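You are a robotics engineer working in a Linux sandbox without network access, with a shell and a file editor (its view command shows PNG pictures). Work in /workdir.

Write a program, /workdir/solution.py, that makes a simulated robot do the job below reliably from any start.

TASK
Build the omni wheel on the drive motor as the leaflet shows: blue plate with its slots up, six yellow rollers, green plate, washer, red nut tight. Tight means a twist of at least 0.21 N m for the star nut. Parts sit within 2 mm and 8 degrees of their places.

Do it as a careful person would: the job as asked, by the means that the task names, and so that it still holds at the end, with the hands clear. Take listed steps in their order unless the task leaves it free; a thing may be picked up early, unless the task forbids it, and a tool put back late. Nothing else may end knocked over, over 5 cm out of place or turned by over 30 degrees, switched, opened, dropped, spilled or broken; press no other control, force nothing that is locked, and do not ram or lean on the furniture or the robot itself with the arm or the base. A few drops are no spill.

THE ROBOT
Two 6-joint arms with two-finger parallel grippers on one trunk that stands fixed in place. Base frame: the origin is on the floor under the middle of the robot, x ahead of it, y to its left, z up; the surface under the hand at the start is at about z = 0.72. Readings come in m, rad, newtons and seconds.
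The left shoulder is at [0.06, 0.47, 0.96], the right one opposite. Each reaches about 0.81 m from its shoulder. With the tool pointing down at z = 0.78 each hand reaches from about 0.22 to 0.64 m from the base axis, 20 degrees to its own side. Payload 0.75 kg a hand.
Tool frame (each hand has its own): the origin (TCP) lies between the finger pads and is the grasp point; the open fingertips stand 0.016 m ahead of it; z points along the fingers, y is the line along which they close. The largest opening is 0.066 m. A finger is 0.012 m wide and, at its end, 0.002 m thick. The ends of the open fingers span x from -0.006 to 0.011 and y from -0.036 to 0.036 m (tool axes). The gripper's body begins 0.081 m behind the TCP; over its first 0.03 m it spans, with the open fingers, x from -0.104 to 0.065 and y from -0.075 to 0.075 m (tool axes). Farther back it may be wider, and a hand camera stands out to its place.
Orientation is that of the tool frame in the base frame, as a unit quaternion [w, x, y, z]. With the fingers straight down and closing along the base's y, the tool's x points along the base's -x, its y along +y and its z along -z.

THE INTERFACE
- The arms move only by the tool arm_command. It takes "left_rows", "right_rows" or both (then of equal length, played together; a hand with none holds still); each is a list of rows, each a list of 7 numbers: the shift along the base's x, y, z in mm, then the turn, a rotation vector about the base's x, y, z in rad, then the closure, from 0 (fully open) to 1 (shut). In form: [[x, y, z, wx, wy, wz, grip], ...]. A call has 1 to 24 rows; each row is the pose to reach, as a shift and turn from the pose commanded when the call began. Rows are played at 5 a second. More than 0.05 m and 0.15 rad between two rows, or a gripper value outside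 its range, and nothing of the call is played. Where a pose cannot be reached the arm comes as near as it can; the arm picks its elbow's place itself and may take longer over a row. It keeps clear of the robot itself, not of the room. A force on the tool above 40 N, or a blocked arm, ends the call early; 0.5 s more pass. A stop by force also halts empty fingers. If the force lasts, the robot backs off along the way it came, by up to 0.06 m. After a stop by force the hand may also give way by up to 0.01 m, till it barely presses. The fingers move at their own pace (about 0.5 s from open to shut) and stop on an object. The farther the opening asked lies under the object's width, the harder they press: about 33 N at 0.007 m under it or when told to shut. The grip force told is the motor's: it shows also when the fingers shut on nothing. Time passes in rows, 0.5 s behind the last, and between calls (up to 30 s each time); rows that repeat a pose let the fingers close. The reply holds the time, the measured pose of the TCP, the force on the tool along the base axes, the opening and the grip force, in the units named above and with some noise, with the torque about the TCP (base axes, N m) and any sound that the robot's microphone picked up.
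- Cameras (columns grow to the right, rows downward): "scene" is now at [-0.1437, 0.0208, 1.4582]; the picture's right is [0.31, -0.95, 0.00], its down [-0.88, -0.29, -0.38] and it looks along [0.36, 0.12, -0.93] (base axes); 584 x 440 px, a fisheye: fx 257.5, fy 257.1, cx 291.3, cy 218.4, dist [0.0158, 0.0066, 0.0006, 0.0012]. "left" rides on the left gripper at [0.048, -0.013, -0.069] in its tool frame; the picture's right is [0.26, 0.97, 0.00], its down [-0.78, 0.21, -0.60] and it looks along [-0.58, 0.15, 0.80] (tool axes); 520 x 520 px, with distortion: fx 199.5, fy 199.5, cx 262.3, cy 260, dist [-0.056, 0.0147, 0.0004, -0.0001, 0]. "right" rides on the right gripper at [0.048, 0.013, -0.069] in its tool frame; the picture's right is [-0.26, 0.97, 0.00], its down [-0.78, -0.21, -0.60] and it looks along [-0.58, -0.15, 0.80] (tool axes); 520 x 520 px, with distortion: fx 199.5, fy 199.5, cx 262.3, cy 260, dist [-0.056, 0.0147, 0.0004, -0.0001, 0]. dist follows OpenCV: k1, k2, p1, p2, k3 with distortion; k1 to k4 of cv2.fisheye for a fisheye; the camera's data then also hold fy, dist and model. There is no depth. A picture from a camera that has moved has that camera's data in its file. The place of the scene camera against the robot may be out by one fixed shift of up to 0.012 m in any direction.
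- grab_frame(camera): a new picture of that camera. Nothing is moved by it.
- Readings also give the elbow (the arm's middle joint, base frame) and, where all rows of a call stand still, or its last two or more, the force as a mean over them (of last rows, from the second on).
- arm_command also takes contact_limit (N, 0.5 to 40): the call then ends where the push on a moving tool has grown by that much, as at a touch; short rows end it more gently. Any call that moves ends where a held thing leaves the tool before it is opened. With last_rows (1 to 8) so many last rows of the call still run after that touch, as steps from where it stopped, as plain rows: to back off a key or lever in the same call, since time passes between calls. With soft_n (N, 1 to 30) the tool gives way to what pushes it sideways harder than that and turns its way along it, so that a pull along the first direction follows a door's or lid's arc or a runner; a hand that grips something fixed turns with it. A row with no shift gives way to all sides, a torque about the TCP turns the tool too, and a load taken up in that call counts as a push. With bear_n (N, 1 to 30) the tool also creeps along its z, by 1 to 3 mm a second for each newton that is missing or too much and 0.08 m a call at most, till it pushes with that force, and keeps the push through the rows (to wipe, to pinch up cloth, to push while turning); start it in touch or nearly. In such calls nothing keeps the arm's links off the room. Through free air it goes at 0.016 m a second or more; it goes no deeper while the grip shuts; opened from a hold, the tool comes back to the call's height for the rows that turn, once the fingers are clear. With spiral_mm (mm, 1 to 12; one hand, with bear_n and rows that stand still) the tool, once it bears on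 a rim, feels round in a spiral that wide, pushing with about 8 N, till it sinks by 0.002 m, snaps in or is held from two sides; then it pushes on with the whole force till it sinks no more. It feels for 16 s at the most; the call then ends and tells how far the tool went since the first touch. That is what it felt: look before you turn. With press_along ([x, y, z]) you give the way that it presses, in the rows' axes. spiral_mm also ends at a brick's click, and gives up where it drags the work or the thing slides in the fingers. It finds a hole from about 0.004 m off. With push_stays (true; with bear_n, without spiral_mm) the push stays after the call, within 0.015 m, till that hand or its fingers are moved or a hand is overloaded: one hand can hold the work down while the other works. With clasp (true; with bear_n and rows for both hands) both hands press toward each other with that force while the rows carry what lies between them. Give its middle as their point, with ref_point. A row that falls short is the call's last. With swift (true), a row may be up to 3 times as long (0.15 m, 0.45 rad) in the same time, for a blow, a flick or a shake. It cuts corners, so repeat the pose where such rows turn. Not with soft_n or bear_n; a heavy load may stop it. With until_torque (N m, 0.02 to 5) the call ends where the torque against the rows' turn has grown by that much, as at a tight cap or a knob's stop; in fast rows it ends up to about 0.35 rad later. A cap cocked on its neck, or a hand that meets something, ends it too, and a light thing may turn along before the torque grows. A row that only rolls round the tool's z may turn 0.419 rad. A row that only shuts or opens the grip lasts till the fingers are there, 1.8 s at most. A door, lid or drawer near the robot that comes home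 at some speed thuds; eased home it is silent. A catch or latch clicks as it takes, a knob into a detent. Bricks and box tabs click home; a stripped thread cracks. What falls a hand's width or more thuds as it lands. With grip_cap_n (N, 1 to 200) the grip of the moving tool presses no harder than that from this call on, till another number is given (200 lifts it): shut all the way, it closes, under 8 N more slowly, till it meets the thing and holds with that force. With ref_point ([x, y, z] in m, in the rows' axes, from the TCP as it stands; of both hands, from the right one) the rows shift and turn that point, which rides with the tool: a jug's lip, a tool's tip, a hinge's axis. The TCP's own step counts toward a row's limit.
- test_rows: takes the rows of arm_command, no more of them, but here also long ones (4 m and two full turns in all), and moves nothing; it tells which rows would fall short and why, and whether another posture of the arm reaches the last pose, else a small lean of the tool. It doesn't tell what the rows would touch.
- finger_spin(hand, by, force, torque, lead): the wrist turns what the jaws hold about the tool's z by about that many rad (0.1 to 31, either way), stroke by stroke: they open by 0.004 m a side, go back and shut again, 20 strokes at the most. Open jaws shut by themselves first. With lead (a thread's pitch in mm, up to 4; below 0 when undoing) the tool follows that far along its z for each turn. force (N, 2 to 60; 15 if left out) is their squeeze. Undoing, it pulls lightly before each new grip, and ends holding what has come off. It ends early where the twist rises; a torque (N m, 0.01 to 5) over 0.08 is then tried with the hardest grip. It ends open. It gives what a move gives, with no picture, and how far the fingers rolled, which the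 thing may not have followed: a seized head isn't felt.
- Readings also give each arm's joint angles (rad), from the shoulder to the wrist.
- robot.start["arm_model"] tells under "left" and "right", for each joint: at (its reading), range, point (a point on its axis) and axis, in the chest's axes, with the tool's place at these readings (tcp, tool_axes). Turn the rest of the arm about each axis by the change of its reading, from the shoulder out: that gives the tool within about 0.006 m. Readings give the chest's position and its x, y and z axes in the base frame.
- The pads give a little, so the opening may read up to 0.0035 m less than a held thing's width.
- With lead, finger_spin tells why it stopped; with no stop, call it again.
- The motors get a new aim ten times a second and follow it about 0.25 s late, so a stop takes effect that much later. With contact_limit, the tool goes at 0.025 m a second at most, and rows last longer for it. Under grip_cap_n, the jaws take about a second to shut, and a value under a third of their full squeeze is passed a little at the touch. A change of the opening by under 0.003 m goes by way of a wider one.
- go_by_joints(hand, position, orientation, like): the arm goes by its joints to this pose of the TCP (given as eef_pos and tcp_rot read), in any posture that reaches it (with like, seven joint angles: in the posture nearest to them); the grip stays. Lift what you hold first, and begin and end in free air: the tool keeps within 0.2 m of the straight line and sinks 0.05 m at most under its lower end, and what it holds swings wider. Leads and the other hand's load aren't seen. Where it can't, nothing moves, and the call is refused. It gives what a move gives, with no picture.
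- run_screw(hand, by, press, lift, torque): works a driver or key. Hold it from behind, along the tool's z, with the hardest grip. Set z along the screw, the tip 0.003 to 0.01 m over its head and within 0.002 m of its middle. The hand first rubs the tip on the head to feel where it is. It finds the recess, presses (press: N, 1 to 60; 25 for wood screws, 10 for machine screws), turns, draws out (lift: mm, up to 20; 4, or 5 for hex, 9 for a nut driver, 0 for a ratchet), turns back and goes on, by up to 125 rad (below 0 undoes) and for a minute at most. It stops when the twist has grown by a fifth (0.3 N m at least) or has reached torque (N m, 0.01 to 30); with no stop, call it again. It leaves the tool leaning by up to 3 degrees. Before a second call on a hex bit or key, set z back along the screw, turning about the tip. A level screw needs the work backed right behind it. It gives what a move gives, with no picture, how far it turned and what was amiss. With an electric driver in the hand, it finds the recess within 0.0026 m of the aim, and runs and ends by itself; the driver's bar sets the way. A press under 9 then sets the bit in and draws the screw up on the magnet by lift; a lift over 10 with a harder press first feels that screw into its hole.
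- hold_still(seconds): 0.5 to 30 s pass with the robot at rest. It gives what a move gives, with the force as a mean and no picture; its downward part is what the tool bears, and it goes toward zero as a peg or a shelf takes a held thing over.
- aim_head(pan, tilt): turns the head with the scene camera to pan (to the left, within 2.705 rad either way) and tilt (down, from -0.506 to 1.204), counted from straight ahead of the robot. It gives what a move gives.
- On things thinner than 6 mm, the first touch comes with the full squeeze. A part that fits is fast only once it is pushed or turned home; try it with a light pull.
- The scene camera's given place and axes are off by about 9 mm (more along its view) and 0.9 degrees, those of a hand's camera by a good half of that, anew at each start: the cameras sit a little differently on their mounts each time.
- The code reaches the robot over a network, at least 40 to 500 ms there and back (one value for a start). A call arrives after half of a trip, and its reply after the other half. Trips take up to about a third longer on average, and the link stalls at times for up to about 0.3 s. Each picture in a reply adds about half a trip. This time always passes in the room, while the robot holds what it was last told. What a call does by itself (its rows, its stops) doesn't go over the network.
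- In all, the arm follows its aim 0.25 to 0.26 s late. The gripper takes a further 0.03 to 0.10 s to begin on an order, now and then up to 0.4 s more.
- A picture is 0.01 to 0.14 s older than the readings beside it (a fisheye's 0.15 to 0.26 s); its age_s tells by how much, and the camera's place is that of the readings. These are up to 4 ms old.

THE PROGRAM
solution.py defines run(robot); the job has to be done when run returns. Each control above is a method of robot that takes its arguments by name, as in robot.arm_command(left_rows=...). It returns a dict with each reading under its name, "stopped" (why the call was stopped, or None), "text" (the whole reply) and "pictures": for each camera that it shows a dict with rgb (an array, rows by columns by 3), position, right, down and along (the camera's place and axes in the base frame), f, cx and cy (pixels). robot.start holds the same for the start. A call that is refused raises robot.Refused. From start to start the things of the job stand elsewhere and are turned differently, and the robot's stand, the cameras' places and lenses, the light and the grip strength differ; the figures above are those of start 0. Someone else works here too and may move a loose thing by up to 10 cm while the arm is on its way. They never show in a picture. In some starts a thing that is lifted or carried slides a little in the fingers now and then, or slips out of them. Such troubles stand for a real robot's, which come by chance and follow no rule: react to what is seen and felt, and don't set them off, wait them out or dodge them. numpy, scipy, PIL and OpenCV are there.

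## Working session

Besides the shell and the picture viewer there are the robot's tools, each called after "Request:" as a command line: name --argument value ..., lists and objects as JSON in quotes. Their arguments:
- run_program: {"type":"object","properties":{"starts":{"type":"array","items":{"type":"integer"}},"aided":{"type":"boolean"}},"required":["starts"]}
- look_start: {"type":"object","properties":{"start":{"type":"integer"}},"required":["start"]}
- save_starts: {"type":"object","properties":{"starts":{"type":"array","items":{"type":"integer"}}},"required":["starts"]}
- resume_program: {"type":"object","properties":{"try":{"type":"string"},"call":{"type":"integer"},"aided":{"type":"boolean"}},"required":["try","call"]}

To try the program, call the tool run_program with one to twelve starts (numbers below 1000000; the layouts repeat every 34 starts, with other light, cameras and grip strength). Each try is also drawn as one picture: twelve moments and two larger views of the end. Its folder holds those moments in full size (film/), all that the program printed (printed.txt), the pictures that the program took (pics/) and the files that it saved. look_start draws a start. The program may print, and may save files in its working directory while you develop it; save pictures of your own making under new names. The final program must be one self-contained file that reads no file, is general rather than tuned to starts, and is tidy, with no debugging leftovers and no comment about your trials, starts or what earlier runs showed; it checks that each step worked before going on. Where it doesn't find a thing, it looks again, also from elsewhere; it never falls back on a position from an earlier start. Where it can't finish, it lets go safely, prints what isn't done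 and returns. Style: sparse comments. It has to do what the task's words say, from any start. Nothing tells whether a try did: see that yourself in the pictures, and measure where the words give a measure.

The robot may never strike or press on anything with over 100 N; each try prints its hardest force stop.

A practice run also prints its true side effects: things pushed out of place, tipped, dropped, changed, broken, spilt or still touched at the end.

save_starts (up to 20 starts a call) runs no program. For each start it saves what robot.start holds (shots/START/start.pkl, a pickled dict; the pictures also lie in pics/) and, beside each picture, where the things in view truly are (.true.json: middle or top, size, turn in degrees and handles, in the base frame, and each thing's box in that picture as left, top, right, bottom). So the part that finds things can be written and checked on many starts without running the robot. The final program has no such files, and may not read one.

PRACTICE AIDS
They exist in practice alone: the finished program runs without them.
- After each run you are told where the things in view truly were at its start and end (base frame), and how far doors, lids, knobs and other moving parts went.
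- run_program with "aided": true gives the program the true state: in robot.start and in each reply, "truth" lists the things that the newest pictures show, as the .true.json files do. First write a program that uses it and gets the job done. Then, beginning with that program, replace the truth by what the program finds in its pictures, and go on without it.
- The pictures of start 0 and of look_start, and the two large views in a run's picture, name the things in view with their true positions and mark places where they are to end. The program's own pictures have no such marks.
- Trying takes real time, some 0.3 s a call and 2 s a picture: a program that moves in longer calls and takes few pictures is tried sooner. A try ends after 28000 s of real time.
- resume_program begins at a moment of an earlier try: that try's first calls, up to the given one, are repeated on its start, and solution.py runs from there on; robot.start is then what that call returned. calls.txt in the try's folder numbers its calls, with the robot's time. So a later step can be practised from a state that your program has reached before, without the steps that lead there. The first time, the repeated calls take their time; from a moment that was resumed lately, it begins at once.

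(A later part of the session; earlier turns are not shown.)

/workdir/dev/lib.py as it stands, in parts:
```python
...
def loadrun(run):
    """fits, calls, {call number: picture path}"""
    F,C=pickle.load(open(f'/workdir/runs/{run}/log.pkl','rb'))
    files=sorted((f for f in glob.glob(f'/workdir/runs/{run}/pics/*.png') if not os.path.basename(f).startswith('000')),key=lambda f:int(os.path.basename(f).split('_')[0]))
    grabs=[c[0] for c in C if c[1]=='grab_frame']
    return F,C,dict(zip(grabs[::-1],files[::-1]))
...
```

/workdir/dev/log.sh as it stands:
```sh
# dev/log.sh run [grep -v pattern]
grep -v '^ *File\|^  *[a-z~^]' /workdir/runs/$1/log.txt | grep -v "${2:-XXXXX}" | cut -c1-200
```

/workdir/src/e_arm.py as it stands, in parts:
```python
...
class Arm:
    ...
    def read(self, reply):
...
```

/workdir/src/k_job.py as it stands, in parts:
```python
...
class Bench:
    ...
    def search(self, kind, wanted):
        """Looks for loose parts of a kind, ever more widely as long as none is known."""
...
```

View /workdir/tmp/a.png

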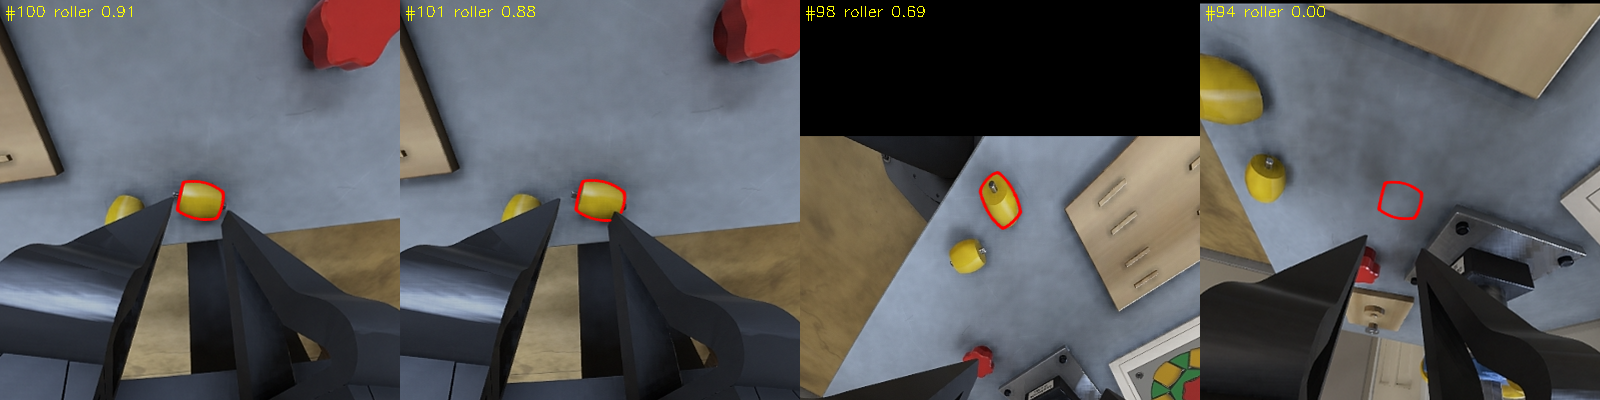

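```bash
cd /workdir && sh dev/log.sh 017_start22 "fit#\|slide\|checkpoint\|seen\|gate" | cut -c1-200 | awk '$1>=50' | head -60
```

```text
  51   122 sits [-0.1, -0.5, 0.4, -0.4, -0.2, -0.2] blue plate@[448.4, 60.9, 803.2] yaw -91.0 tilt 0.4 | err [-1.6, -4.1, -1.8] yaw -1.0 tilt 0
  52   128   follow r err [0.1, -0.0, 3.3, -0.4, -0.7, -0.2] half [4.4, 11.6, 7.6, 2.6, 1.6, 3.6] bend 2.03
  53   131   follow l err [0.6, 1.8, -1.0, 0.0, 0.0, 0.1] half [4.3, 10.0, 7.7, 1.5, 2.5, 3.8] bend 1.97
  54   131 spotted nut@[357.9, 14.7, 729.2] yaw 1.0 tilt 0.1 | err [0.9, -4.3, -2.8] yaw 1.0 tilt 0
  54   131 spotted roller@[427.4, 187.5, 723.8] yaw 79.7 tilt 4.6 | err [6.4, -5.5, -6.2] yaw -13.3 tilt 0
  54   131 spotted roller@[293.4, 243.4, 723.6] yaw -38.6 tilt 6.9 | err [3.4, -2.6, -6.4] yaw -1.6 tilt 0
  54   131 spotted roller@[305.6, 410.6, 729.8] yaw 51.5 tilt 0.9 | err [1.6, -0.4, -0.2] yaw -0.5 tilt 0
  54   131 spotted roller@[409.3, 133.9, 722.7] yaw 45.8 tilt 1.7 | err [6.3, -7.1, -7.3] yaw -2.2 tilt 0
  54   131 spotted roller@[343.8, 91.1, 727.1] yaw -67.4 tilt 0.0 | err [1.8, -3.9, -2.9] yaw 1.6 tilt 0
  54   131 choose [[2.7, 2.7, 2.8, 2.6, 2.3, 2.6], [3.4, 3.3, 3.5, 3.2, 3.0, 3.2], [3.2, 3.1, 3.3, 3.0, 2.8, 3.0], [2.8, 2.8, 3.0, 2.7, 2.4, 2.7], [4.9, 4.9, 5.0, 4.8, 4.5, 4.8], [2.9, 2.8, 3.0, 2.7, 
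  54   131 plan left roller@[293.4, 243.5, 723.9] yaw -38.7 tilt 6.9 | err [3.4, -2.5, -6.1] yaw -1.7 tilt 0 0 1
  56   144   follow l err [-0.5, 0.7, 0.9, -0.9, 0.0, 2.8] half [5.4, 10.0, 8.2, 1.8, 2.4, 3.9] bend 2.02
  58   146   follow l err [0.9, -1.2, 14.4, -1.5, -0.6, 1.1] half [6.3, 10.2, 8.3, 7.5, 2.5, 5.2] bend 2.01
  65   152   follow l err [15.9, -6.7, 64.8, 1.5, -0.3, -1.9] half [5.9, 23.7, 20.0, 7.5, 3.8, 7.5] bend 1.93
  72   163   follow l err [-1.2, 16.8, 73.3, 2.5, 2.3, 0.7] half [6.1, 26.2, 19.9, 7.3, 3.8, 7.5] bend 1.99
  75   169   follow l err [-1.6, 5.6, -2.5, 3.2, 2.7, 1.6] half [6.2, 24.3, 20.0, 7.0, 3.8, 7.5] bend 1.96
  78   172   follow l err [-8.8, -7.9, 12.9, -0.3, 4.0, 0.4] half [6.5, 24.1, 20.0, 7.5, 3.7, 7.5] bend 1.97
  80   174 trouble the arm doesn't come to its aim
  81   175 choose [[2.7, 2.7, 2.8, 2.6, 2.3, 2.6], [3.4, 3.3, 3.5, 3.2, 3.0, 3.2], [7.6, 7.6, 7.7, 7.5, 7.2, 7.5], [2.8, 2.8, 3.0, 2.7, 2.4, 2.7], [4.8, 4.8, 4.9, 4.7, 4.4, 4.7], [2.9, 2.8, 3.0, 2.7, 
  81   175 plan left roller@[427.4, 187.5, 724.4] yaw 79.7 tilt 4.6 | err [6.4, -5.5, -5.6] yaw -13.3 tilt 0 0 1
  82   191   follow l err [-20.6, 10.1, -42.3, 7.5, -4.1, 8.7] half [9.9, 25.6, 10.6, 6.8, 3.7, 7.4] bend 1.64
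  86   210   follow l err [-54.2, 89.5, -28.1, 34.3, 17.8, 9.4] half [4.0, 26.0, 10.0, 1.5, 3.8, 7.5] bend 1.86
  87   210 trouble the roller is no longer where it was
  90   218 STOPPED stopped in row 20 (left hand): the force on the tool passed its limit at 53 N (the readings are from after the stop); the commanded pose is now the measured one
  90   218 trouble stopped in row 20 (left hand): the force on the tool passed its limit at 53 N (the readings are from after the stop); the commanded pose is now the measured one
  92   220 STOPPED stopped in row 3 (left hand): the force on the tool passed its limit at 50 N (the readings are from after the stop); the commanded pose is now the measured one
  92   220 trouble stopped in row 3 (left hand): the force on the tool passed its limit at 50 N (the readings are from after the stop); the commanded pose is now the measured one
  93   222 choose [[2.7, 2.7, 2.9, 2.6, 2.3, 2.6], [7.6, 7.6, 7.7, 7.5, 7.2, 7.5], [2.8, 2.8, 3.0, 2.7, 2.4, 2.7], [4.7, 4.7, 4.9, 4.6, 4.3, 4.6], [2.9, 2.8, 3.0, 2.7, 2.5, 2.7]]
  93   222 plan left roller@[344.1, 91.1, 727.2] yaw -67.4 tilt 0.0 | err [2.1, -3.9, -2.8] yaw 1.6 tilt 0 0 1
  95   226 STOPPED stopped in row 3 (left hand): the force on the tool passed its limit at 48 N (the readings are from after the stop); the commanded pose is now the measured one
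  95   226 trouble stopped in row 3 (left hand): the force on the tool passed its limit at 48 N (the readings are from after the stop); the commanded pose is now the measured one
  96   227 choose [[2.7, 2.7, 2.9, 2.6, 2.3, 2.6], [7.6, 7.6, 7.7, 7.5, 7.2, 7.5], [2.8, 2.8, 3.0, 2.7, 2.4, 2.7], [4.7, 4.7, 4.9, 4.6, 4.3, 4.6], [5.2, 7.3, 6.3, 6.7, 7.0, 5.0]]
  96   227 plan left roller@[409.6, 133.7, 723.1] yaw 45.8 tilt 1.6 | err [6.6, -7.3, -6.9] yaw -2.2 tilt 0 0 1
  97   240 STOPPED stopped in row 3 (left hand): the force on the tool passed its limit at 47 N (the readings are from after the stop); the commanded pose is now the measured one
  97   240 trouble stopped in row 3 (left hand): the force on the tool passed its limit at 47 N (the readings are from after the stop); the commanded pose is now the measured one
  98   241 choose [[2.7, 2.7, 2.9, 2.6, 2.3, 2.6], [7.6, 7.6, 7.7, 7.5, 7.2, 7.5], [2.8, 2.8, 3.0, 2.7, 2.4, 2.7], [9.2, 9.2, 9.4, 9.1, 8.8, 9.1], [5.2, 7.3, 6.3, 6.7, 7.0, 5.0]]
  98   241 plan left roller@[292.7, 244.2, 728.2] yaw -37.7 tilt 5.3 | err [27.7, 26.2, -2.8] yaw 1.3 tilt 159 0 1
  99   252 STOPPED stopped in row 3 (left hand): the force on the tool passed its limit at 46 N (the readings are from after the stop); the commanded pose is now the measured one
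  99   252 trouble stopped in row 3 (left hand): the force on the tool passed its limit at 46 N (the readings are from after the stop); the commanded pose is now the measured one
 100   253 choose [[2.7, 2.7, 2.9, 2.6, 2.3, 2.6], [12.1, 12.1, 12.2, 12.0, 11.7, 12.0], [2.8, 2.8, 3.0, 2.7, 2.4, 2.7], [9.2, 9.2, 9.4, 9.1, 8.8, 9.1], [5.2, 7.3, 6.3, 6.7, 7.0, 5.0]]
 100   253 plan left roller@[279.9, 63.6, 728.1] yaw -79.4 tilt 0.6 | err [-0.1, -2.4, -1.9] yaw -1.4 tilt 0 0 1
 101   261 STOPPED stopped in row 3 (left hand): the force on the tool passed its limit at 50 N (the readings are from after the stop); the commanded pose is now the measured one
 101   261 trouble stopped in row 3 (left hand): the force on the tool passed its limit at 50 N (the readings are from after the stop); the commanded pose is now the measured one
 102   262 choose [[4.4, 7.2, 5.4, 5.9, 6.8, 4.2], [12.1, 12.1, 12.2, 12.0, 11.7, 12.0], [2.8, 2.8, 3.0, 2.7, 2.4, 2.7], [9.2, 9.2, 9.4, 9.1, 8.8, 9.1], [5.2, 7.3, 6.3, 6.7, 7.0, 5.0]]
 102   262 plan left roller@[292.7, 244.2, 728.2] yaw -37.7 tilt 5.3 | err [27.7, 26.2, -2.8] yaw 1.3 tilt 159 0 1
 103   273 STOPPED stopped in row 3 (left hand): the force on the tool passed its limit at 62 N (the readings are from after the stop); the commanded pose is now the measured one
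 103   273 trouble stopped in row 3 (left hand): the force on the tool passed its limit at 62 N (the readings are from after the stop); the commanded pose is now the measured one
 104   274 choose [[4.4, 7.2, 5.4, 5.9, 6.8, 4.2], [16.6, 16.6, 16.7, 16.5, 16.2, 16.5], [2.8, 2.8, 3.0, 2.7, 2.4, 2.7], [9.2, 9.2, 9.4, 9.1, 8.8, 9.1], [5.2, 7.3, 6.3, 6.7, 7.0, 5.0]]
 104   274 plan left roller@[292.7, 244.2, 728.2] yaw -37.7 tilt 5.3 | err [27.7, 26.2, -2.8] yaw 1.3 tilt 159 0 1
 105   286 STOPPED stopped in row 3 (left hand): the force on the tool passed its limit at 48 N (the readings are from after the stop); the commanded pose is now the measured one
 105   286 trouble stopped in row 3 (left hand): the force on the tool passed its limit at 48 N (the readings are from after the stop); the commanded pose is now the measured one
 106   287 choose [[4.4, 7.2, 5.4, 5.9, 6.8, 4.2], [21.1, 21.1, 21.2, 21.0, 20.7, 21.0], [2.8, 2.8, 3.0, 2.7, 2.4, 2.7], [9.2, 9.2, 9.4, 9.1, 8.8, 9.1], [5.2, 7.3, 6.3, 6.7, 7.0, 5.0]]
 106   287 plan left roller@[292.7, 244.2, 728.2] yaw -37.7 tilt 5.3 | err [27.7, 26.2, -2.8] yaw 1.3 tilt 159 0 1
 107   298 STOPPED stopped in row 3 (left hand): the force on the tool passed its limit at 50 N (the readings are from after the stop); the commanded pose is now the measured one
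 107   298 trouble stopped in row 3 (left hand): the force on the tool passed its limit at 50 N (the readings are from after the stop); the commanded pose is now the measured one
 108   299 choose [[4.4, 7.2, 5.4, 5.9, 6.8, 4.2], [25.6, 25.6, 25.7, 25.5, 25.2, 25.5], [2.8, 2.8, 3.0, 2.7, 2.4, 2.7], [9.2, 9.2, 9.4, 9.1, 8.8, 9.1], [5.2, 7.3, 6.3, 6.7, 7.0, 5.0]]
 108   299 plan left roller@[409.6, 133.7, 723.1] yaw 45.8 tilt 1.6 | err [6.6, -7.3, -6.9] yaw -2.2 tilt 0 0 3
 109   312 STOPPED stopped in row 3 (left hand): the force on the tool passed its limit at 40 N (the readings are from after the stop); the commanded pose is now the measured one
 109   312 trouble stopped in row 3 (left hand): the force on the tool passed its limit at 40 N (the readings are from after the stop); the commanded pose is now the measured one
 110   313 choose [[4.4, 7.2, 5.4, 5.9, 6.8, 4.2], [25.6, 25.6, 25.7, 25.5, 25.2, 25.5], [2.8, 2.8, 3.0, 2.7, 2.4, 2.7], [13.7, 13.7, 13.9, 13.6, 13.3, 13.6], [5.2, 7.3, 6.3, 6.7, 7.0, 5.0]]
```

View /workdir/runs/017_start22/film.png

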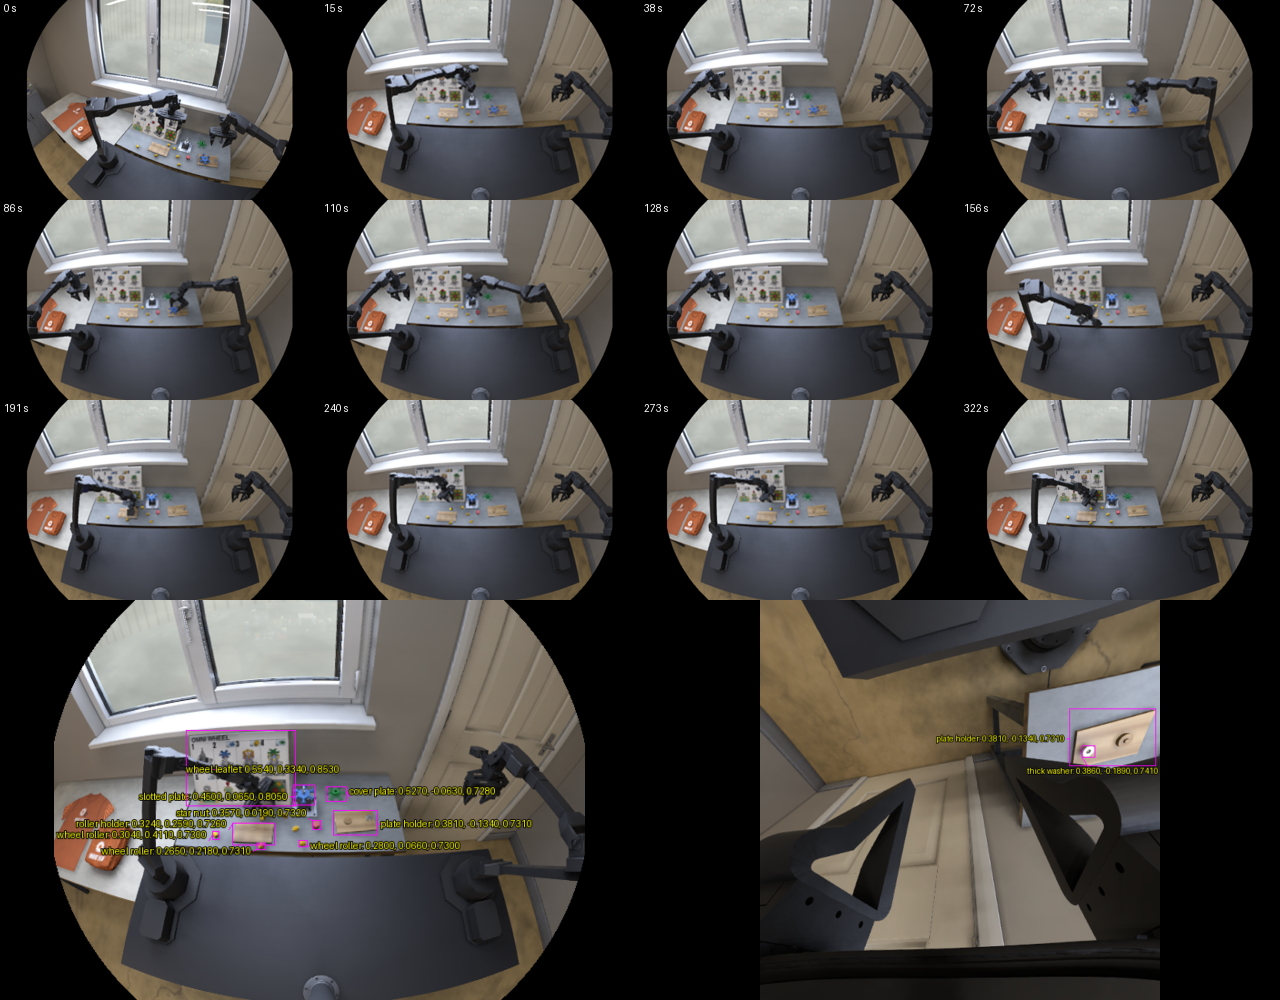

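```bash
cd /workdir && for s in 6 29; do echo == $s; sh dev/log.sh 017_start$s "fit#\|follow\|slide\|checkpoint\|seen\|gate\|choose\|landed\|held" | cut -c1-150 | awk '$1>=50' ; done; cat > tmp/t.py <<'E'
exec(open('dev/lib.py').read())
import re
for s in (0,6,22,29):
    F,C,P=loadrun(f'017_start{s}')
    print(s,[(n,re.search(r'\(row \d+: ([^;]*);',r['text']).group(1)[-20:]) for n,name,k,r in C if 'out of reach' in r.get('text','')][:40])
E
python3 tmp/t.py
```

```text
== 6
  50   128 down 1.3847870062508871
  54   133 sits [-0.5, 0.5, 0.9, -0.5, 0.4, -1.7] blue plate@[447.2, 63.0, 803.7] yaw 28.9 tilt 0.6 | err [-2.8, -2.0, -1.3] yaw 0.9 tilt 0
  56   141 spotted roller@[379.1, 132.9, 723.2] yaw 63.0 tilt 2.0 | err [-2.9, -3.1, -6.8] yaw 0.0 tilt 0
  58   146 spotted roller@[265.5, 314.1, 728.8] yaw 92.9 tilt 5.5 | err [-3.5, -1.9, -1.2] yaw -2.1 tilt 124
  58   146 spotted roller@[314.9, 394.6, 731.1] yaw 41.7 tilt 0.3 | err [-5.1, -1.4, 1.1] yaw 0.7 tilt 0
  58   146 spotted roller@[279.6, 229.7, 730.6] yaw 65.4 tilt 1.0 | err [-2.4, -0.3, 0.6] yaw -1.6 tilt 0
  58   146 plan left roller@[379.4, 133.3, 723.1] yaw 63.0 tilt 2.0 | err [-2.6, -2.7, -6.9] yaw 0.0 tilt 0 0 5
  70   165 closed 0.0209 33.5
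  84   198 down -0.1805300117339037
  88   202 sits [0.3, 0.1, -0.5, -0.1, 0.1, -1.0] roller@[476.6, 45.8, 804.8] yaw 57.3 tilt 0.1 | err [-2.4, -1.2, -2.2] yaw -0.7 tilt 15
  88   202 plan left roller@[315.7, 394.7, 731.0] yaw 41.5 tilt 0.4 | err [-4.3, -1.3, 1.0] yaw 0.5 tilt 0 0 4
 107   237 closed 0.021 32.7
 128   273 down -0.8306688749877278
 132   278 sits [0.5, -0.6, -1.5, 0.1, -0.2, -1.2] roller@[447.3, 28.8, 804.1] yaw -1.3 tilt 0.1 | err [-3.7, -2.2, -2.9] yaw -1.3 tilt 45
 132   278 plan left roller@[328.4, 92.1, 729.5] yaw 1.2 tilt 1.6 | err [-3.6, -1.9, -0.5] yaw -1.8 tilt 0 0 0
 146   303 closed 0.0211 32.6
 157   331 down -0.7782123531526741
 161   336 sits [-0.4, 0.1, -0.3, -0.3, 1.0, 0.3] roller@[476.0, 80.9, 805.5] yaw -60.2 tilt 0.2 | err [-3.0, -1.1, -1.5] yaw -0.2 tilt 45
 161   336 plan left roller@[266.2, 314.2, 728.8] yaw 92.5 tilt 5.6 | err [-2.8, -1.8, -1.2] yaw -2.5 tilt 124 0 2
 175   368 closed 0.0209 33.2
 202   415 down -0.3614020979773036
 206   419 sits [0.4, -0.4, -0.2, 1.1, 0.7, 0.3] roller@[418.3, 46.2, 805.9] yaw -59.3 tilt 0.7 | err [-2.7, -1.8, -1.1] yaw -0.3 tilt 105
 206   419 plan left roller@[279.4, 229.3, 730.8] yaw 65.0 tilt 1.1 | err [-2.6, -0.7, 0.8] yaw -2.0 tilt 0 0 0
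 221   448 closed 0.021 33.2
 242   485 down -1.3702472874967953
 246   490 sits [0.2, 0.5, -0.8, 0.4, 0.2, 0.4] roller@[447.1, 98.1, 805.2] yaw -178.9 tilt 0.1 | err [-2.9, -0.9, -1.8] yaw 0.1 tilt 15
 246   490 plan left roller@[348.9, 52.1, 726.7] yaw -20.0 tilt 0.7 | err [-3.1, 1.1, -3.3] yaw -4.0 tilt 0 0 0
 257   520 closed 0.021 33.0
 284   572 trouble the rows must be a list of 1 to 24 entries
 285   574 stopover 1.3141372031455272 0 [ 0.2985 -0.0007  0.7305]
 307   617 down -0.5414401951643333
 311   621 trouble the roller has to be gripped anew
 312   622 plan left roller@[300.7, -3.1, 730.2] yaw -121.0 tilt 0.2 | err [-3.3, -1.1, 0.2] yaw -1.0 tilt 34 0 0
 350   669 closed 0.021 32.8
 352   671 stopover 1.3333284037063637 0 [ 0.2985 -0.0007  0.7305]
 371   707 down -0.06895873954038123
 375   712 trouble the roller has to be gripped anew
 376   713 plan left roller@[300.0, -2.9, 730.0] yaw 179.7 tilt 0.9 | err [-3.0, -0.9, 0.0] yaw -0.3 tilt 34 0 0
 392   732 closed 0.0209 33.0
 394   734 stopover 1.3626038189071257 0 [ 0.2986 -0.0007  0.7305]
 415   773 down -0.18992766438752362
 419   777 trouble the roller is not where it was set down
 423   785 spotted roller@[299.1, -3.9, 730.2] yaw 57.7 tilt 3.4 | err [-2.9, -1.9, 0.2] yaw -2.3 tilt 34
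 423   785 plan left roller@[299.1, -3.9, 730.2] yaw 57.7 tilt 3.4 | err [-2.9, -1.9, 0.2] yaw -2.3 tilt 34 0 0
 447   819 closed 0.0208 32.8
 449   821 stopover 1.3252524187843846 0 [ 0.2985 -0.0008  0.7305]
 465   852 down 1.182679904837114
 469   857 trouble the roller has to be gripped anew
 470   858 plan left roller@[299.9, -3.9, 731.5] yaw -0.2 tilt 0.9 | err [-2.1, -2.9, 1.5] yaw -0.2 tilt 34 0 0
 481   871 closed 0.0207 33.1
 483   872 stopover 1.3221082209891244 0 [ 0.2985 -0.0007  0.7305]
 504   906 down 1.592078171102962
 508   911 trouble the roller has to be gripped anew
 509   912 plan left roller@[299.6, -1.8, 731.8] yaw -149.7 tilt 0.4 | err [-2.4, -3.8, 1.8] yaw -0.7 tilt 56 0 0
 519   924 closed 0.021 33.4
 521   926 stopover 1.3242974689685023 0 [ 0.2985 -0.0006  0.7305]
 535   952 down 4.99420010668683
 539   956 trouble the roller has to be gripped anew
 540   958 plan left roller@[300.2, -4.4, 734.7] yaw 59.5 tilt 0.5 | err [-1.8, -4.4, 4.7] yaw -0.5 tilt 34 0 0
 550   968 trouble the roller is no longer where it was
 556   979 spotted roller@[299.7, -5.0, 732.1] yaw 58.4 tilt 3.2 | err [-2.3, -5.0, 2.1] yaw -1.6 tilt 34
 556   979 plan right roller@[299.7, -5.0, 732.1] yaw 58.4 tilt 3.2 | err [-2.3, -5.0, 2.1] yaw -1.6 tilt 34 2 0
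 567  1000 closed 0.0194 33.1
 569  1002 stopover 1.1438350256592213 0 [ 0.2987 -0.2686  0.7305]
 583  1031 down 0.8730310480200565
 587  1036 trouble the roller has to be gripped anew
 588  1037 plan right roller@[299.0, -267.9, 730.9] yaw -89.1 tilt 0.4 | err [-2.0, -0.9, 0.9] yaw -0.1 tilt 34 0 0
 598  1057 closed 0.0207 33.5
 600  1059 stopover 1.0964541269542636 0 [ 0.2983 -0.2686  0.7305]
 616  1089 down -0.14948420743443602
 620  1093 trouble the roller has to be gripped anew
 621  1095 plan right roller@[300.2, -266.9, 729.7] yaw -30.2 tilt 0.8 | err [-0.8, -0.9, -0.3] yaw -0.2 tilt 34 0 0
 638  1115 closed 0.0208 32.9
 640  1117 stopover 1.1125846909747321 0 [ 0.2982 -0.2686  0.7305]
 657  1136 down -0.4492955700400314
 661  1142 trouble the roller has to be gripped anew
 662  1143 plan right roller@[301.5, -266.4, 730.2] yaw -31.0 tilt 0.4 | err [-1.5, -0.4, 0.2] yaw -0.0 tilt 34 0 0
 672  1154 closed 0.0208 32.5
 674  1156 stopover 1.120404978136702 0 [ 0.2983 -0.2686  0.7305]
 689  1173 down 1.2117269965111754
 693  1177 trouble the roller has to be gripped anew
 694  1179 plan right roller@[300.7, -266.1, 731.2] yaw -30.2 tilt 0.0 | err [-1.3, -1.1, 1.2] yaw -0.2 tilt 34 0 0
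 705  1192 closed 0.0206 33.3
 707  1193 trouble the roller can't be made out in the hand
 708  1195 stopover 1.247954927983479 0 [ 0.2982 -0.2686  0.7305]
 725  1215 trouble the arm doesn't come to its aim
 725  1215 Traceback (most recent call last):
<run_path>.Hopeless: the arm doesn't come to its aim
== 29
  52   114 closed 0.0444 33.6
  72   147 down 0.2671903872162318
  76   152 sits [0.2, -0.2, 0.0, -0.4, 0.2, 0.7] blue plate@[447.7, -88.3, 802.4] yaw -90.2 tilt 0.5 | err [-2.3, -3.3, -2.6] yaw -1.2 tilt 0
  79   160 spotted roller@[342.2, 279.3, 721.2] yaw 10.0 tilt 5.1 | err [2.2, -1.7, -8.8] yaw 2.0 tilt 0
  79   160 spotted roller@[414.3, 219.1, 724.1] yaw 48.3 tilt 4.2 | err [3.3, -2.9, -6.9] yaw 6.3 tilt 73
  81   164 spotted roller@[360.1, -7.5, 723.8] yaw 55.8 tilt 0.3 | err [0.1, -5.5, -6.2] yaw -0.2 tilt 0
  81   164 spotted roller@[378.1, -108.8, 726.3] yaw -72.5 tilt 1.0 | err [0.1, -4.8, -4.7] yaw 1.5 tilt 101
  81   164 plan left roller@[342.2, 279.3, 721.6] yaw 10.1 tilt 5.1 | err [2.2, -1.7, -8.4] yaw 2.1 tilt 0 0 3
  95   188 closed 0.0262 32.9
  96   191 trouble the grip on the roller failed
  98   194 plan left roller@[414.6, 218.7, 724.8] yaw 48.5 tilt 4.1 | err [3.6, -3.3, -6.2] yaw 6.5 tilt 73 0 3
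 115   226 trouble the arm doesn't come to its aim
 117   230 plan left roller@[407.5, 224.4, 728.9] yaw 42.6 tilt 5.8 | err [0.5, -2.6, -1.1] yaw 1.6 tilt 72 0 3
 126   246 STOPPED stopped in row 5 (left hand): the force on the tool passed its limit at 40 N (the readings are from after the stop); the commanded 
 126   246 trouble stopped in row 5 (left hand): the force on the tool passed its limit at 40 N (the readings are from after the stop); the commanded 
 128   248 plan left roller@[408.9, 223.8, 728.9] yaw 40.6 tilt 4.3 | err [-0.1, -2.2, -1.1] yaw 2.6 tilt 51 0 3
 140   265 closed 0.021 32.7
 142   267 stopover 3.711097171389983 0 [ 0.2959 -0.0016  0.7305]
 158   298 down -1.5243252412425745
 162   302 trouble the roller has to be gripped anew
 163   304 plan left roller@[340.8, 278.7, 727.7] yaw 10.0 tilt 2.8 | err [-76.2, 101.7, -3.3] yaw 64.0 tilt 123 0 4
 167   324 trouble the roller is no longer where it was
 171   330 spotted roller@[422.1, 172.4, 725.0] yaw -55.1 tilt 0.3 | err [5.1, -4.6, -6.0] yaw -1.1 tilt 123
 171   330 plan left roller@[422.1, 172.4, 725.0] yaw -55.1 tilt 0.3 | err [5.1, -4.6, -6.0] yaw -1.1 tilt 123 0 4
 184   352 closed 0.0255 32.4
 185   354 trouble the grip on the roller failed
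 187   357 plan left roller@[418.4, 174.1, 729.2] yaw -53.9 tilt 7.7 | err [1.4, -2.9, -1.8] yaw 0.1 tilt 123 0 4
 207   384 closed 0.0208 33.0
 221   411 down -1.9532226394525232
 225   416 sits [0.5, -0.1, -1.3, 0.6, -0.0, 0.2] roller@[419.2, -70.9, 803.7] yaw -120.1 tilt 0.4 | err [-1.8, -2.9, -3.3] yaw -0.1 tilt 165
 225   416 plan right roller@[349.2, -57.7, 729.0] yaw -63.2 tilt 1.5 | err [-1.8, -2.7, -1.0] yaw 0.8 tilt 0 0 2
 240   455 closed 0.0208 33.1
 251   481 down -0.21719021172006414
 255   486 sits [0.3, -0.1, 0.3, 0.3, 0.0, 0.5] roller@[478.6, -71.0, 804.6] yaw -60.6 tilt 1.1 | err [-1.4, -3.0, -2.4] yaw 0.4 tilt 15
 255   486 plan right roller@[360.6, -7.0, 723.4] yaw 55.1 tilt 0.2 | err [0.6, -5.0, -6.6] yaw -0.9 tilt 0 0 2
 265   514 closed 0.0259 32.7
 266   515 trouble the grip on the roller failed
 268   518 plan right roller@[321.9, -114.9, 724.9] yaw 24.9 tilt 0.7 | err [-3.1, 0.1, -5.1] yaw -0.1 tilt 0 0 1
 270   536 plan right roller@[377.4, -108.2, 725.8] yaw -73.1 tilt 1.0 | err [-0.6, -4.2, -5.2] yaw 0.9 tilt 101 0 0
 281   561 closed 0.0211 32.8
 309   608 down 0.532632169037095
 313   612 sits [0.1, 0.2, -1.2, 0.2, 0.1, 0.7] roller@[447.0, -120.8, 803.7] yaw 178.9 tilt 0.6 | err [-2.0, -2.8, -3.3] yaw -0.1 tilt 75
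 313   612 plan right roller@[295.8, -3.9, 729.9] yaw -179.8 tilt 0.8 | err [-1.2, -3.9, -0.1] yaw 0.2 tilt 34 0 2
 326   636 closed 0.0208 33.3
 344   667 down 0.3926242905302191
 348   672 sits [0.5, -0.8, -0.4, -1.0, -0.2, 1.2] roller@[419.1, -104.7, 804.5] yaw -59.2 tilt 1.6 | err [-1.9, -2.7, -2.5] yaw -1.2 tilt 45
 348   672 plan left roller@[359.7, -5.9, 726.1] yaw 55.3 tilt 0.8 | err [-61.3, 62.1, -80.9] yaw -6.7 tilt 165 0 0
 353   690 trouble the roller is no longer where it was
 361   710 spotted roller@[339.8, -154.4, 723.5] yaw 24.2 tilt 2.7 | err [-2.2, -3.4, -6.5] yaw -0.8 tilt 149
 367   727 plan right roller@[339.0, -153.0, 728.4] yaw 24.3 tilt 2.4 | err [-3.0, -2.0, -1.6] yaw -0.7 tilt 149 0 1
 380   748 trouble the roller is no longer where it was
 385   758 spotted roller@[340.5, -145.4, 719.9] yaw 28.6 tilt 1.6 | err [0.5, -0.4, -11.1] yaw -3.4 tilt 170
 385   758 plan right roller@[340.5, -145.4, 719.9] yaw 28.6 tilt 1.6 | err [0.5, -0.4, -11.1] yaw -3.4 tilt 170 0 1
 398   790 closed 0.0208 33.4
 414   824 down -1.0172969929952425
 418   829 sits [-1.1, -0.4, -1.1, -0.7, -0.2, 0.5] roller@[448.0, -53.3, 804.9] yaw -179.0 tilt 1.2 | err [-2.0, -2.3, -2.1] yaw -1.0 tilt 165
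 420   836 leads {'blue plate': 0, 'roller': 0, 'green plate': 1, 'nut': 1}
 421   836 leads {'blue plate': 0, 'roller': 0, 'green plate': 1, 'nut': 1}
 431   864 spotted nut@[341.8, -425.4, 731.5] yaw 15.1 tilt 0.4 | err [-6.2, -4.4, -0.5] yaw -0.9 tilt 0
 451   899 spotted roller@[492.9, -141.9, 745.6] yaw 4.4 tilt 3.8 | err [42.9, -22.9, -61.4] yaw 3.4 tilt 75
 451   899 plan right roller@[492.9, -141.9, 745.6] yaw 4.4 tilt 3.8 | err [42.9, -22.9, -61.4] yaw 3.4 tilt 75 0 0
 454   923 trouble the roller is no longer where it was
 460   944 leads {'blue plate': 0, 'roller': 0, 'green plate': 1, 'nut': 1}
 461   944 leads {'blue plate': 0, 'roller': 0, 'green plate': 1, 'nut': 1}
 493  1030 spotted roller@[361.5, 17.0, 733.5] yaw 32.2 tilt 26.3 | err [-59.5, 85.0, -73.5] yaw -29.8 tilt 165
 493  1030 plan left roller@[361.5, 17.0, 733.5] yaw 32.2 tilt 26.3 | err [-59.5, 85.0, -73.5] yaw -29.8 tilt 165 3 0
 498  1053 trouble the roller is no longer where it was
 504  1066 leads {'blue plate': 0, 'roller': 0, 'green plate': 1, 'nut': 1}
 505  1066 leads {'blue plate': 0, 'roller': 0, 'green plate': 1, 'nut': 1}
 537  1153 spotted roller@[367.5, 12.5, 741.9] yaw 58.6 tilt 3.0 | err [-53.5, 80.5, -65.1] yaw -3.4 tilt 165
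 537  1153 spotted roller@[364.0, -47.1, 745.2] yaw 68.4 tilt 5.5 | err [-57.0, 20.9, -61.8] yaw 6.4 tilt 165
 537  1153 plan right roller@[364.0, -47.1, 745.2] yaw 68.4 tilt 5.5 | err [-57.0, 20.9, -61.8] yaw 6.4 tilt 165 1 0
 540  1186 trouble the roller is no longer where it was
 541  1189 plan right roller@[368.0, 9.5, 744.0] yaw 58.1 tilt 2.6 | err [-53.0, 77.5, -63.0] yaw -3.9 tilt 165 2 0
 543  1191 trouble the roller is no longer where it was
 549  1199 spotted roller@[546.3, -152.6, 737.3] yaw 24.8 tilt 3.0 | err [96.3, -33.6, -69.7] yaw 23.8 tilt 75
 549  1199 plan right roller@[546.3, -152.6, 737.3] yaw 24.8 tilt 3.0 | err [96.3, -33.6, -69.7] yaw 23.8 tilt 75 2 0
 552  1222 trouble the roller is no longer where it was
 558  1241 leads {'blue plate': 0, 'roller': 0, 'green plate': 1, 'nut': 1}
 559  1241 leads {'blue plate': 0, 'roller': 0, 'green plate': 1, 'nut': 1}
 589  1307 spotted roller@[493.5, -142.3, 750.5] yaw 19.0 tilt 16.4 | err [43.5, -23.3, -56.5] yaw 18.0 tilt 75
 589  1307 plan right roller@[493.5, -142.3, 750.5] yaw 19.0 tilt 16.4 | err [43.5, -23.3, -56.5] yaw 18.0 tilt 75 1 0
 592  1334 trouble the roller is no longer where it was
 592  1334 Traceback (most recent call last):
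<run_path>._Stop: cap
0 [(226, "eet the robot's body"), (227, "eet the robot's body"), (228, "eet the robot's body"), (229, "eet the robot's body"), (239, "eet the robot's body"), (240, "eet the robot's body"), (241, "eet the robot's body"), (242, "eet the robot's body"), (275, "eet the robot's body"), (364, "eet the robot's body"), (370, "eet the robot's body"), (371, "eet the robot's body")]
6 [(431, "eet the robot's body"), (432, "eet the robot's body"), (433, "eet the robot's body"), (434, "eet the robot's body"), (446, "eet the robot's body"), (534, "eet the robot's body")]
22 [(56, "eet the robot's body"), (58, "eet the robot's body"), (59, "eet the robot's body"), (61, "eet the robot's body"), (62, "eet the robot's body"), (63, "eet the robot's body"), (64, "eet the robot's body"), (66, "eet the robot's body"), (68, "eet the robot's body"), (69, "eet the robot's body"), (70, "eet the robot's body"), (71, "eet the robot's body"), (75, "eet the robot's body"), (78, "eet the robot's body"), (79, "eet the robot's body")]
29 []
```

```bash
cd /workdir && sh dev/log.sh 017_start29 "checkpoint\|choose" | awk '$1>=81 && $1<=140' | cut -c1-175
```

```text
  81      fit#29 roller pic 81 share 0.91 n 17 odd 1 blur 8.4 d [0.5, -5.2, 3.7, 1.0, 0.7, -0.1]
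  81      fit#30 roller pic 81 share 1.00 n 21 odd 1 blur 3.7 d [0.0, -5.1, 13.1, 0.6, -3.1, 2.9]
  81   164 spotted roller@[360.1, -7.5, 723.8] yaw 55.8 tilt 0.3 | err [0.1, -5.5, -6.2] yaw -0.2 tilt 0
  81      fit#31 roller pic 81 share 0.91 n 14 odd 1 blur 2.8 d [-2.6, -2.6, 13.2, -1.1, 1.8, -1.9]
  81   164 spotted roller@[378.1, -108.8, 726.3] yaw -72.5 tilt 1.0 | err [0.1, -4.8, -4.7] yaw 1.5 tilt 101
  81   164 plan left roller@[342.2, 279.3, 721.6] yaw 10.1 tilt 5.1 | err [2.2, -1.7, -8.4] yaw 2.1 tilt 0 0 3
  83   175   follow l err [1.6, -0.5, -1.0, -0.0, -0.2, -0.2] half [2.6, 10.3, 8.0, 3.1, 2.4, 2.9] bend 1.81
  84      fit#32 roller pic 84 share 0.99 n 28 odd 5 blur 1.9 d [-0.5, 3.5, -5.3, 1.0, -1.3, -0.4]
  84   175 seen roller@[340.7, 278.8, 727.1] yaw 10.1 tilt 3.4 | err [0.7, -2.2, -2.9] yaw 2.1 tilt 0
  85   177   follow l err [0.4, -0.6, 0.8, -0.5, -0.1, -0.1] half [2.1, 11.2, 8.7, 2.3, 2.3, 3.0] bend 1.80
  86      fit#33 roller pic 86 share 1.00 n 29 odd 3 blur 0.6 d [-0.2, -0.5, -0.5, 0.8, -0.6, 0.2]
  86   177 seen roller@[340.3, 279.0, 727.2] yaw 9.9 tilt 2.9 | err [0.3, -2.0, -2.8] yaw 1.9 tilt 0
  87   180   follow l err [1.7, -0.3, 0.8, -0.1, -0.4, 0.3] half [2.2, 10.9, 8.5, 2.2, 2.4, 3.0] bend 1.79
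  88   181   slide [-1.8, 0.3, -6.8] extra [1.6, -0.6, -0.2] err [1.8, -0.1, -0.2] | q-pred [1.4, -0.3, 0.5, 5.2, -2.3, -5.0] pred [-1, 18, 0, 0, -17, -2]
  89      fit#34 roller pic 89 share 1.00 n 33 odd 1 blur 0.8 d [-0.1, 0.4, -1.3, 0.9, 0.2, -0.1]
  89   181 seen roller@[340.2, 278.9, 728.0] yaw 10.1 tilt 2.8 | err [0.2, -2.1, -2.0] yaw 2.1 tilt 0
  89   181 gate [-2.0, -0.1, 1.0, 1.0, 0.6, -0.0]
  90   183   slide [-1.5, -0.5, -5.2] extra [0.6, -0.1, -0.1] err [0.7, 0.5, 0.5] | q-pred [1.2, -0.5, -1.3, 1.9, 3.4, 1.7] pred [-3, 14, 0, 0, -12, -7]
  91   184   slide [-0.3, -0.9, -4.6] extra [0.6, -0.2, 0.1] err [-0.3, -2.0, 0.9] | q-pred [-5.8, -1.7, -1.7, 1.7, 1.6, -2.3] pred [-2, 14, -4, 0, -8, -5]
  92   185   slide [0.3, 2.0, -0.9] extra [1.9, -0.4, 5.5] err [-0.4, -1.6, 1.0] | q-pred [-4.3, 0.5, -0.5, 0.8, -1.7, -7.1] pred [5, 0, 0, -1, 4, 9]
  93   186   slide [0.4, 1.6, -1.0] extra [0.7, -0.6, 2.2] err [0.2, -0.4, 1.1] | q-pred [-0.4, -0.1, 0.0, 0.5, -1.3, -1.5] pred [4, 0, 0, 0, 3, 4]
  93   186 landed [-0.2, 0.4, -1.1, 0.7, 0.4, 0.2]
  94   187   slide [-0.2, 0.4, -3.1] extra [-2.6, -3.0, -4.7] err [0.5, -1.4, 0.2] | q-pred [-1.3, 0.4, -1.1, 1.7, 1.3, 0.0] pred [0, 7, 0, 0, -11, -5]
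  95   188 closed 0.0262 32.9
  96   191 trouble the grip on the roller failed
  98   194   follow l err [0.1, 1.4, -1.1, 0.5, 0.1, 0.0] half [4.1, 11.8, 7.8, 1.4, 2.7, 3.5] bend 1.77
  98   194 plan left roller@[414.6, 218.7, 724.8] yaw 48.5 tilt 4.1 | err [3.6, -3.3, -6.2] yaw 6.5 tilt 73 0 3
  99   207   follow l err [-0.8, -0.7, -1.3, 0.1, 0.0, -0.6] half [4.1, 11.8, 7.8, 1.4, 2.7, 3.5] bend 1.66
 100      fit#35 roller pic 100 share 0.99 n 33 odd 3 blur 2.4 d [-1.0, 0.2, -3.6, 0.1, -2.1, 2.1]
 100   207 seen roller@[412.7, 219.0, 727.1] yaw 45.4 tilt 3.9 | err [1.7, -3.0, -3.9] yaw 3.4 tilt 73
 101   209   follow l err [1.3, 1.6, 1.9, 0.2, 0.1, 0.6] half [3.8, 11.7, 7.9, 1.3, 2.6, 3.6] bend 1.66
 102   211   slide [-1.3, -1.6, -7.9] extra [-1.0, -1.3, -0.0] err [5.0, -1.8, 6.8] | q-pred [2.4, -15.1, -0.1, 5.4, -8.2, -9.6] pred [-5, 19, 0, 1, -19, -7]
 103      fit#36 roller pic 103 share 0.27 n 10 odd 0 blur 0.8 d [-0.0, 0.2, -0.5, -0.5, 0.1, -0.2]
 103      fit#37 roller pic 103 share 0.69 n 26 odd 0 blur 7.3 d [-0.8, 2.4, 0.1, -0.1, 0.2, 0.5]
 103   211 seen roller@[413.9, 217.5, 728.7] yaw 45.2 tilt 4.5 | err [0.9, -2.5, -1.3] yaw 2.2 tilt 56
 103   211 gate [-3.8, 0.2, -5.3, 1.0, 0.7, -1.2]
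 104   213   follow l err [-0.5, 0.1, -0.7, 0.1, -0.1, -0.1] half [3.3, 12.2, 7.9, 1.9, 2.9, 3.8] bend 1.66
 105   214   slide [0.5, -0.1, -5.3] extra [-0.5, 1.2, -0.6] err [2.1, -3.1, 4.7] | q-pred [-0.3, -10.5, 0.5, -6.1, -10.1, 1.8] pred [0, 13, 0, 2, -12, -1]
 106      fit#38 roller pic 106 share 0.28 n 10 odd 1 blur 0.7 d [-0.2, -0.1, -0.2, 0.6, 0.6, 0.2]
 106      fit#39 roller pic 106 share 0.73 n 28 odd 0 blur 7.4 d [-0.1, -1.4, -1.3, 0.2, 0.6, 1.8]
 106   214 seen roller@[412.3, 218.3, 728.5] yaw 44.3 tilt 6.1 | err [1.3, -2.7, -1.5] yaw 1.3 tilt 61
 106   214 gate [-3.7, 3.8, -4.9, 2.4, 0.2, -0.7]
 107   217   follow l err [-1.0, -0.8, -0.3, 0.2, 0.2, -0.1] half [3.2, 12.3, 8.1, 2.1, 2.7, 3.7] bend 1.66
 108   219   slide [1.0, 0.7, -5.7] extra [0.6, 1.6, -0.2] err [1.9, -3.6, 4.0] | q-pred [-3.6, -8.1, -1.4, 0.9, -6.7, 0.4] pred [3, 14, 0, 2, -15, 0]
 109      fit#40 roller pic 109 share 0.45 n 17 odd 2 blur 0.8 d [0.1, -0.6, 0.0, 0.2, 0.6, 0.3]
 109      fit#41 roller pic 109 share 0.65 n 24 odd 3 blur 7.4 d [0.2, -1.6, 0.9, 2.2, 8.3, -8.0]
 109   219 seen roller@[412.0, 218.8, 726.9] yaw 40.8 tilt 5.8 | err [2.0, -3.2, -3.1] yaw -0.2 tilt 59
 109   219 gate [-2.1, 4.1, -5.6, 1.0, 1.6, -3.0]
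 110   221   follow l err [0.2, 0.5, 0.3, -0.1, 0.1, 0.2] half [3.6, 12.5, 8.2, 2.6, 2.9, 3.8] bend 1.65
 111   223   slide [-0.1, -0.5, -6.3] extra [0.2, 0.9, -0.1] err [4.3, -3.1, 4.0] | q-pred [-0.7, -5.4, -6.5, 0.4, -6.5, 0.7] pred [0, 15, 0, 3, -16, -3]
 112      fit#42 roller pic 112 share 0.18 n 7 odd 1 blur 0.9 d [0.4, -0.3, 1.4, -0.4, -0.4, 0.0]
 112      fit#43 roller pic 112 share 0.69 n 27 odd 1 blur 7.5 d [1.2, -0.4, -3.5, -0.5, 0.9, -1.3]
 112   223 seen roller@[410.5, 221.1, 728.9] yaw 42.4 tilt 5.7 | err [0.5, -1.9, -1.1] yaw 1.4 tilt 57
 112   223 gate [-5.8, 5.5, -2.0, 0.2, 0.3, 1.5]
 113   226   follow l err [-0.5, 0.3, -3.0, -0.0, 0.1, 0.0] half [3.5, 12.6, 8.2, 2.5, 3.0, 3.8] bend 1.67
 114   226   slide [0.6, -0.3, -3.0] extra [-0.6, 0.3, -2.8] err [2.7, -1.7, 1.2] | q-pred [0.5, 0.1, -3.4, 1.4, -8.3, -0.8] pred [0, 7, 0, 3, -9, -4]
 115      fit#44 roller pic 115 share 0.20 n 8 odd 0 blur 0.8 d [0.0, 0.1, -0.3, 0.5, -0.2, 0.3]
 115      fit#45 roller pic 115 share 0.72 n 28 odd 6 blur 7.6 d [1.2, -3.1, -3.3, 1.4, -10.1, 10.8]
 115   226 seen roller@[407.5, 224.4, 728.9] yaw 42.6 tilt 5.8 | err [0.5, -2.6, -1.1] yaw 1.6 tilt 72
 115   226 gate [-5.6, 5.0, -1.2, 2.5, 2.2, 0.4]
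 115   226 trouble the arm doesn't come to its aim
 117   230   follow l err [-3.0, 2.5, -7.7, 0.7, 0.9, 0.2] half [3.5, 12.6, 8.3, 2.5, 3.2, 3.8] bend 1.67
 117   230 plan left roller@[407.5, 224.4, 728.9] yaw 42.6 tilt 5.8 | err [0.5, -2.6, -1.1] yaw 1.6 tilt 72 0 3
 118   235   follow l err [-3.0, 4.0, -7.5, 0.9, 1.2, 0.0] half [3.5, 12.6, 8.3, 2.5, 3.2, 3.8] bend 1.64
 119      fit#46 roller pic 119 share 0.21 n 7 odd 0 blur 0.9 d [0.1, 0.0, -0.8, 0.0, -0.6, 0.0]
 119      fit#47 roller pic 119 share 0.73 n 24 odd 1 blur 6.5 d [1.0, -2.0, -1.6, 1.2, -2.0, 2.3]
 119   235 seen roller@[405.9, 226.6, 728.7] yaw 39.6 tilt 5.4 | err [0.9, -2.4, -2.3] yaw 1.6 tilt 72
 120   238   follow l err [-1.3, 2.0, -2.4, 0.6, 0.2, 0.3] half [3.7, 16.9, 10.0, 2.6, 3.1, 3.8] bend 1.63
 121      fit#48 roller pic 121 share 0.81 n 26 odd 0 blur 0.7 d [0.2, -0.2, 0.6, -0.5, 0.0, -0.4]
 121   238 seen roller@[406.2, 226.7, 728.4] yaw 39.8 tilt 5.3 | err [1.2, -2.3, -2.6] yaw 1.8 tilt 72
 122   240   follow l err [-2.6, 1.5, -2.1, 0.0, 0.4, -0.1] half [3.6, 17.5, 10.6, 2.8, 3.1, 4.0] bend 1.65
 123   242   slide [2.7, -1.5, -4.0] extra [2.4, -1.9, 2.9] err [1.6, -2.2, 3.8] | q-pred [-1.3, -4.0, -11.1, -2.5, 3.2, 2.0] pred [1, 15, -11, 0, 4, 0]
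 124      fit#49 roller pic 124 share 0.22 n 8 odd 0 blur 0.8 d [0.1, -0.0, 0.4, 0.1, 0.4, 0.2]
 124      fit#50 roller pic 124 share 0.63 n 23 odd 1 blur 7.4 d [-0.7, 3.3, 2.3, 0.4, -0.3, -1.2]
 124   242 seen roller@[408.9, 223.8, 728.9] yaw 40.6 tilt 4.3 | err [-0.1, -2.2, -1.1] yaw 2.6 tilt 51
 124   242 gate [1.2, -0.7, -3.3, -0.4, 0.5, 0.8]
 125   244   slide [1.8, -1.1, -9.5] extra [2.4, -2.0, 1.0] err [8.1, -6.4, 6.7] | q-pred [0.3, -8.0, -15.1, -0.9, -9.7, 0.9] pred [0, 32, -19, 1, -2, 0]
 126   246 STOPPED stopped in row 5 (left hand): the force on the tool passed its limit at 40 N (the readings are from after the stop); the commanded pose is now the measured 
 126   246 trouble stopped in row 5 (left hand): the force on the tool passed its limit at 40 N (the readings are from after the stop); the commanded pose is now the measured 
 128   248   follow l err [1.0, -1.2, 3.1, -0.5, -0.5, 0.0] half [3.8, 18.6, 6.5, 2.9, 2.9, 4.0] bend 1.63
 128   248 plan left roller@[408.9, 223.8, 728.9] yaw 40.6 tilt 4.3 | err [-0.1, -2.2, -1.1] yaw 2.6 tilt 51 0 3
 129      fit#51 roller pic 129 share 0.03 n 1 odd 0 blur 0.7 d [0.1, 0.1, -0.3, 0.2, -0.0, -0.0]
 129      fit#52 roller pic 129 share 1.00 n 32 odd 2 blur 6.3 d [1.6, 1.7, 5.6, -0.4, -0.4, 0.6]
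 129   248 seen roller@[413.8, 222.5, 726.8] yaw 39.9 tilt 4.4 | err [0.8, -1.5, -3.2] yaw 1.9 tilt 11
 130   254   follow l err [-2.1, 2.8, -2.9, 0.4, 0.2, 0.0] half [3.8, 18.6, 6.5, 2.9, 2.9, 4.0] bend 1.62
 131   256   slide [2.2, -2.9, -3.1] extra [-0.6, -3.4, 1.2] err [-0.8, 0.4, -1.0] | q-pred [-1.0, 1.9, 0.3, 1.4, 1.4, -6.1] pred [-2, 16, -17, -1, 2, -4]
 132      fit#53 roller pic 132 share 0.95 n 36 odd 8 blur 1.0 d [-0.5, 1.5, -1.1, -3.5, -1.5, -0.9]
 132   256 seen roller@[413.8, 222.1, 728.4] yaw 39.8 tilt 3.7 | err [0.8, -1.9, -1.6] yaw 1.8 tilt 11
 132   256 gate [0.6, -1.0, 2.9, -3.9, -2.2, -1.0]
 133   258   follow l err [1.1, 0.1, 0.0, -0.1, -0.1, -0.3] half [3.7, 18.6, 6.5, 2.8, 2.7, 4.0] bend 1.66
 134   259   slide [-1.1, -0.0, -6.0] extra [-1.6, -2.3, -0.2] err [0.3, 0.7, -0.4] | q-pred [2.4, -0.0, 2.7, -2.7, -4.7, 2.0] pred [-2, 13, 4, 3, -16, -12]
 135      fit#54 roller pic 135 share 0.97 n 34 odd 1 blur 0.9 d [0.1, 0.2, 0.8, 0.0, -0.4, -0.5]
 135   259 seen roller@[413.9, 222.0, 728.2] yaw 39.8 tilt 3.2 | err [0.9, -2.0, -1.8] yaw 1.8 tilt 11
 135   259 gate [0.1, -0.9, 0.4, -0.2, 0.5, -0.3]
 136   261   slide [0.7, -1.3, -5.8] extra [-1.4, 0.9, 0.1] err [-2.3, 1.2, -0.2] | q-pred [-1.3, 0.2, 1.8, 1.4, -0.2, -2.4] pred [-2, 13, 0, 2, -12, -4]
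 137   262   slide [2.7, -1.5, -3.9] extra [4.3, 0.6, 2.3] err [-1.8, 0.9, -0.4] | q-pred [-0.8, -0.6, 2.8, 0.2, 0.0, -0.1] pred [1, 17, -16, 0, 5, 4]
 138   263   slide [1.8, -0.9, 0.4] extra [-0.0, -0.0, 0.0] err [0.4, -0.5, -0.5] | q-pred [-0.0, 2.5, -2.6, -1.7, -0.3, 1.0] pred [1, 3, -9, 0, 5, 1]
 138   263 landed [-0.4, 0.5, 0.5, -0.6, -0.0, -0.0]
 139   264   slide [-0.4, 0.5, -1.5] extra [0.2, -0.1, -0.8] err [0.9, -0.7, 1.3] | q-pred [-0.2, -2.3, -1.1, 0.3, -0.7, -0.0] pred [0, 3, 0, 0, -1, 0]
 140   265 closed 0.021 32.7
```

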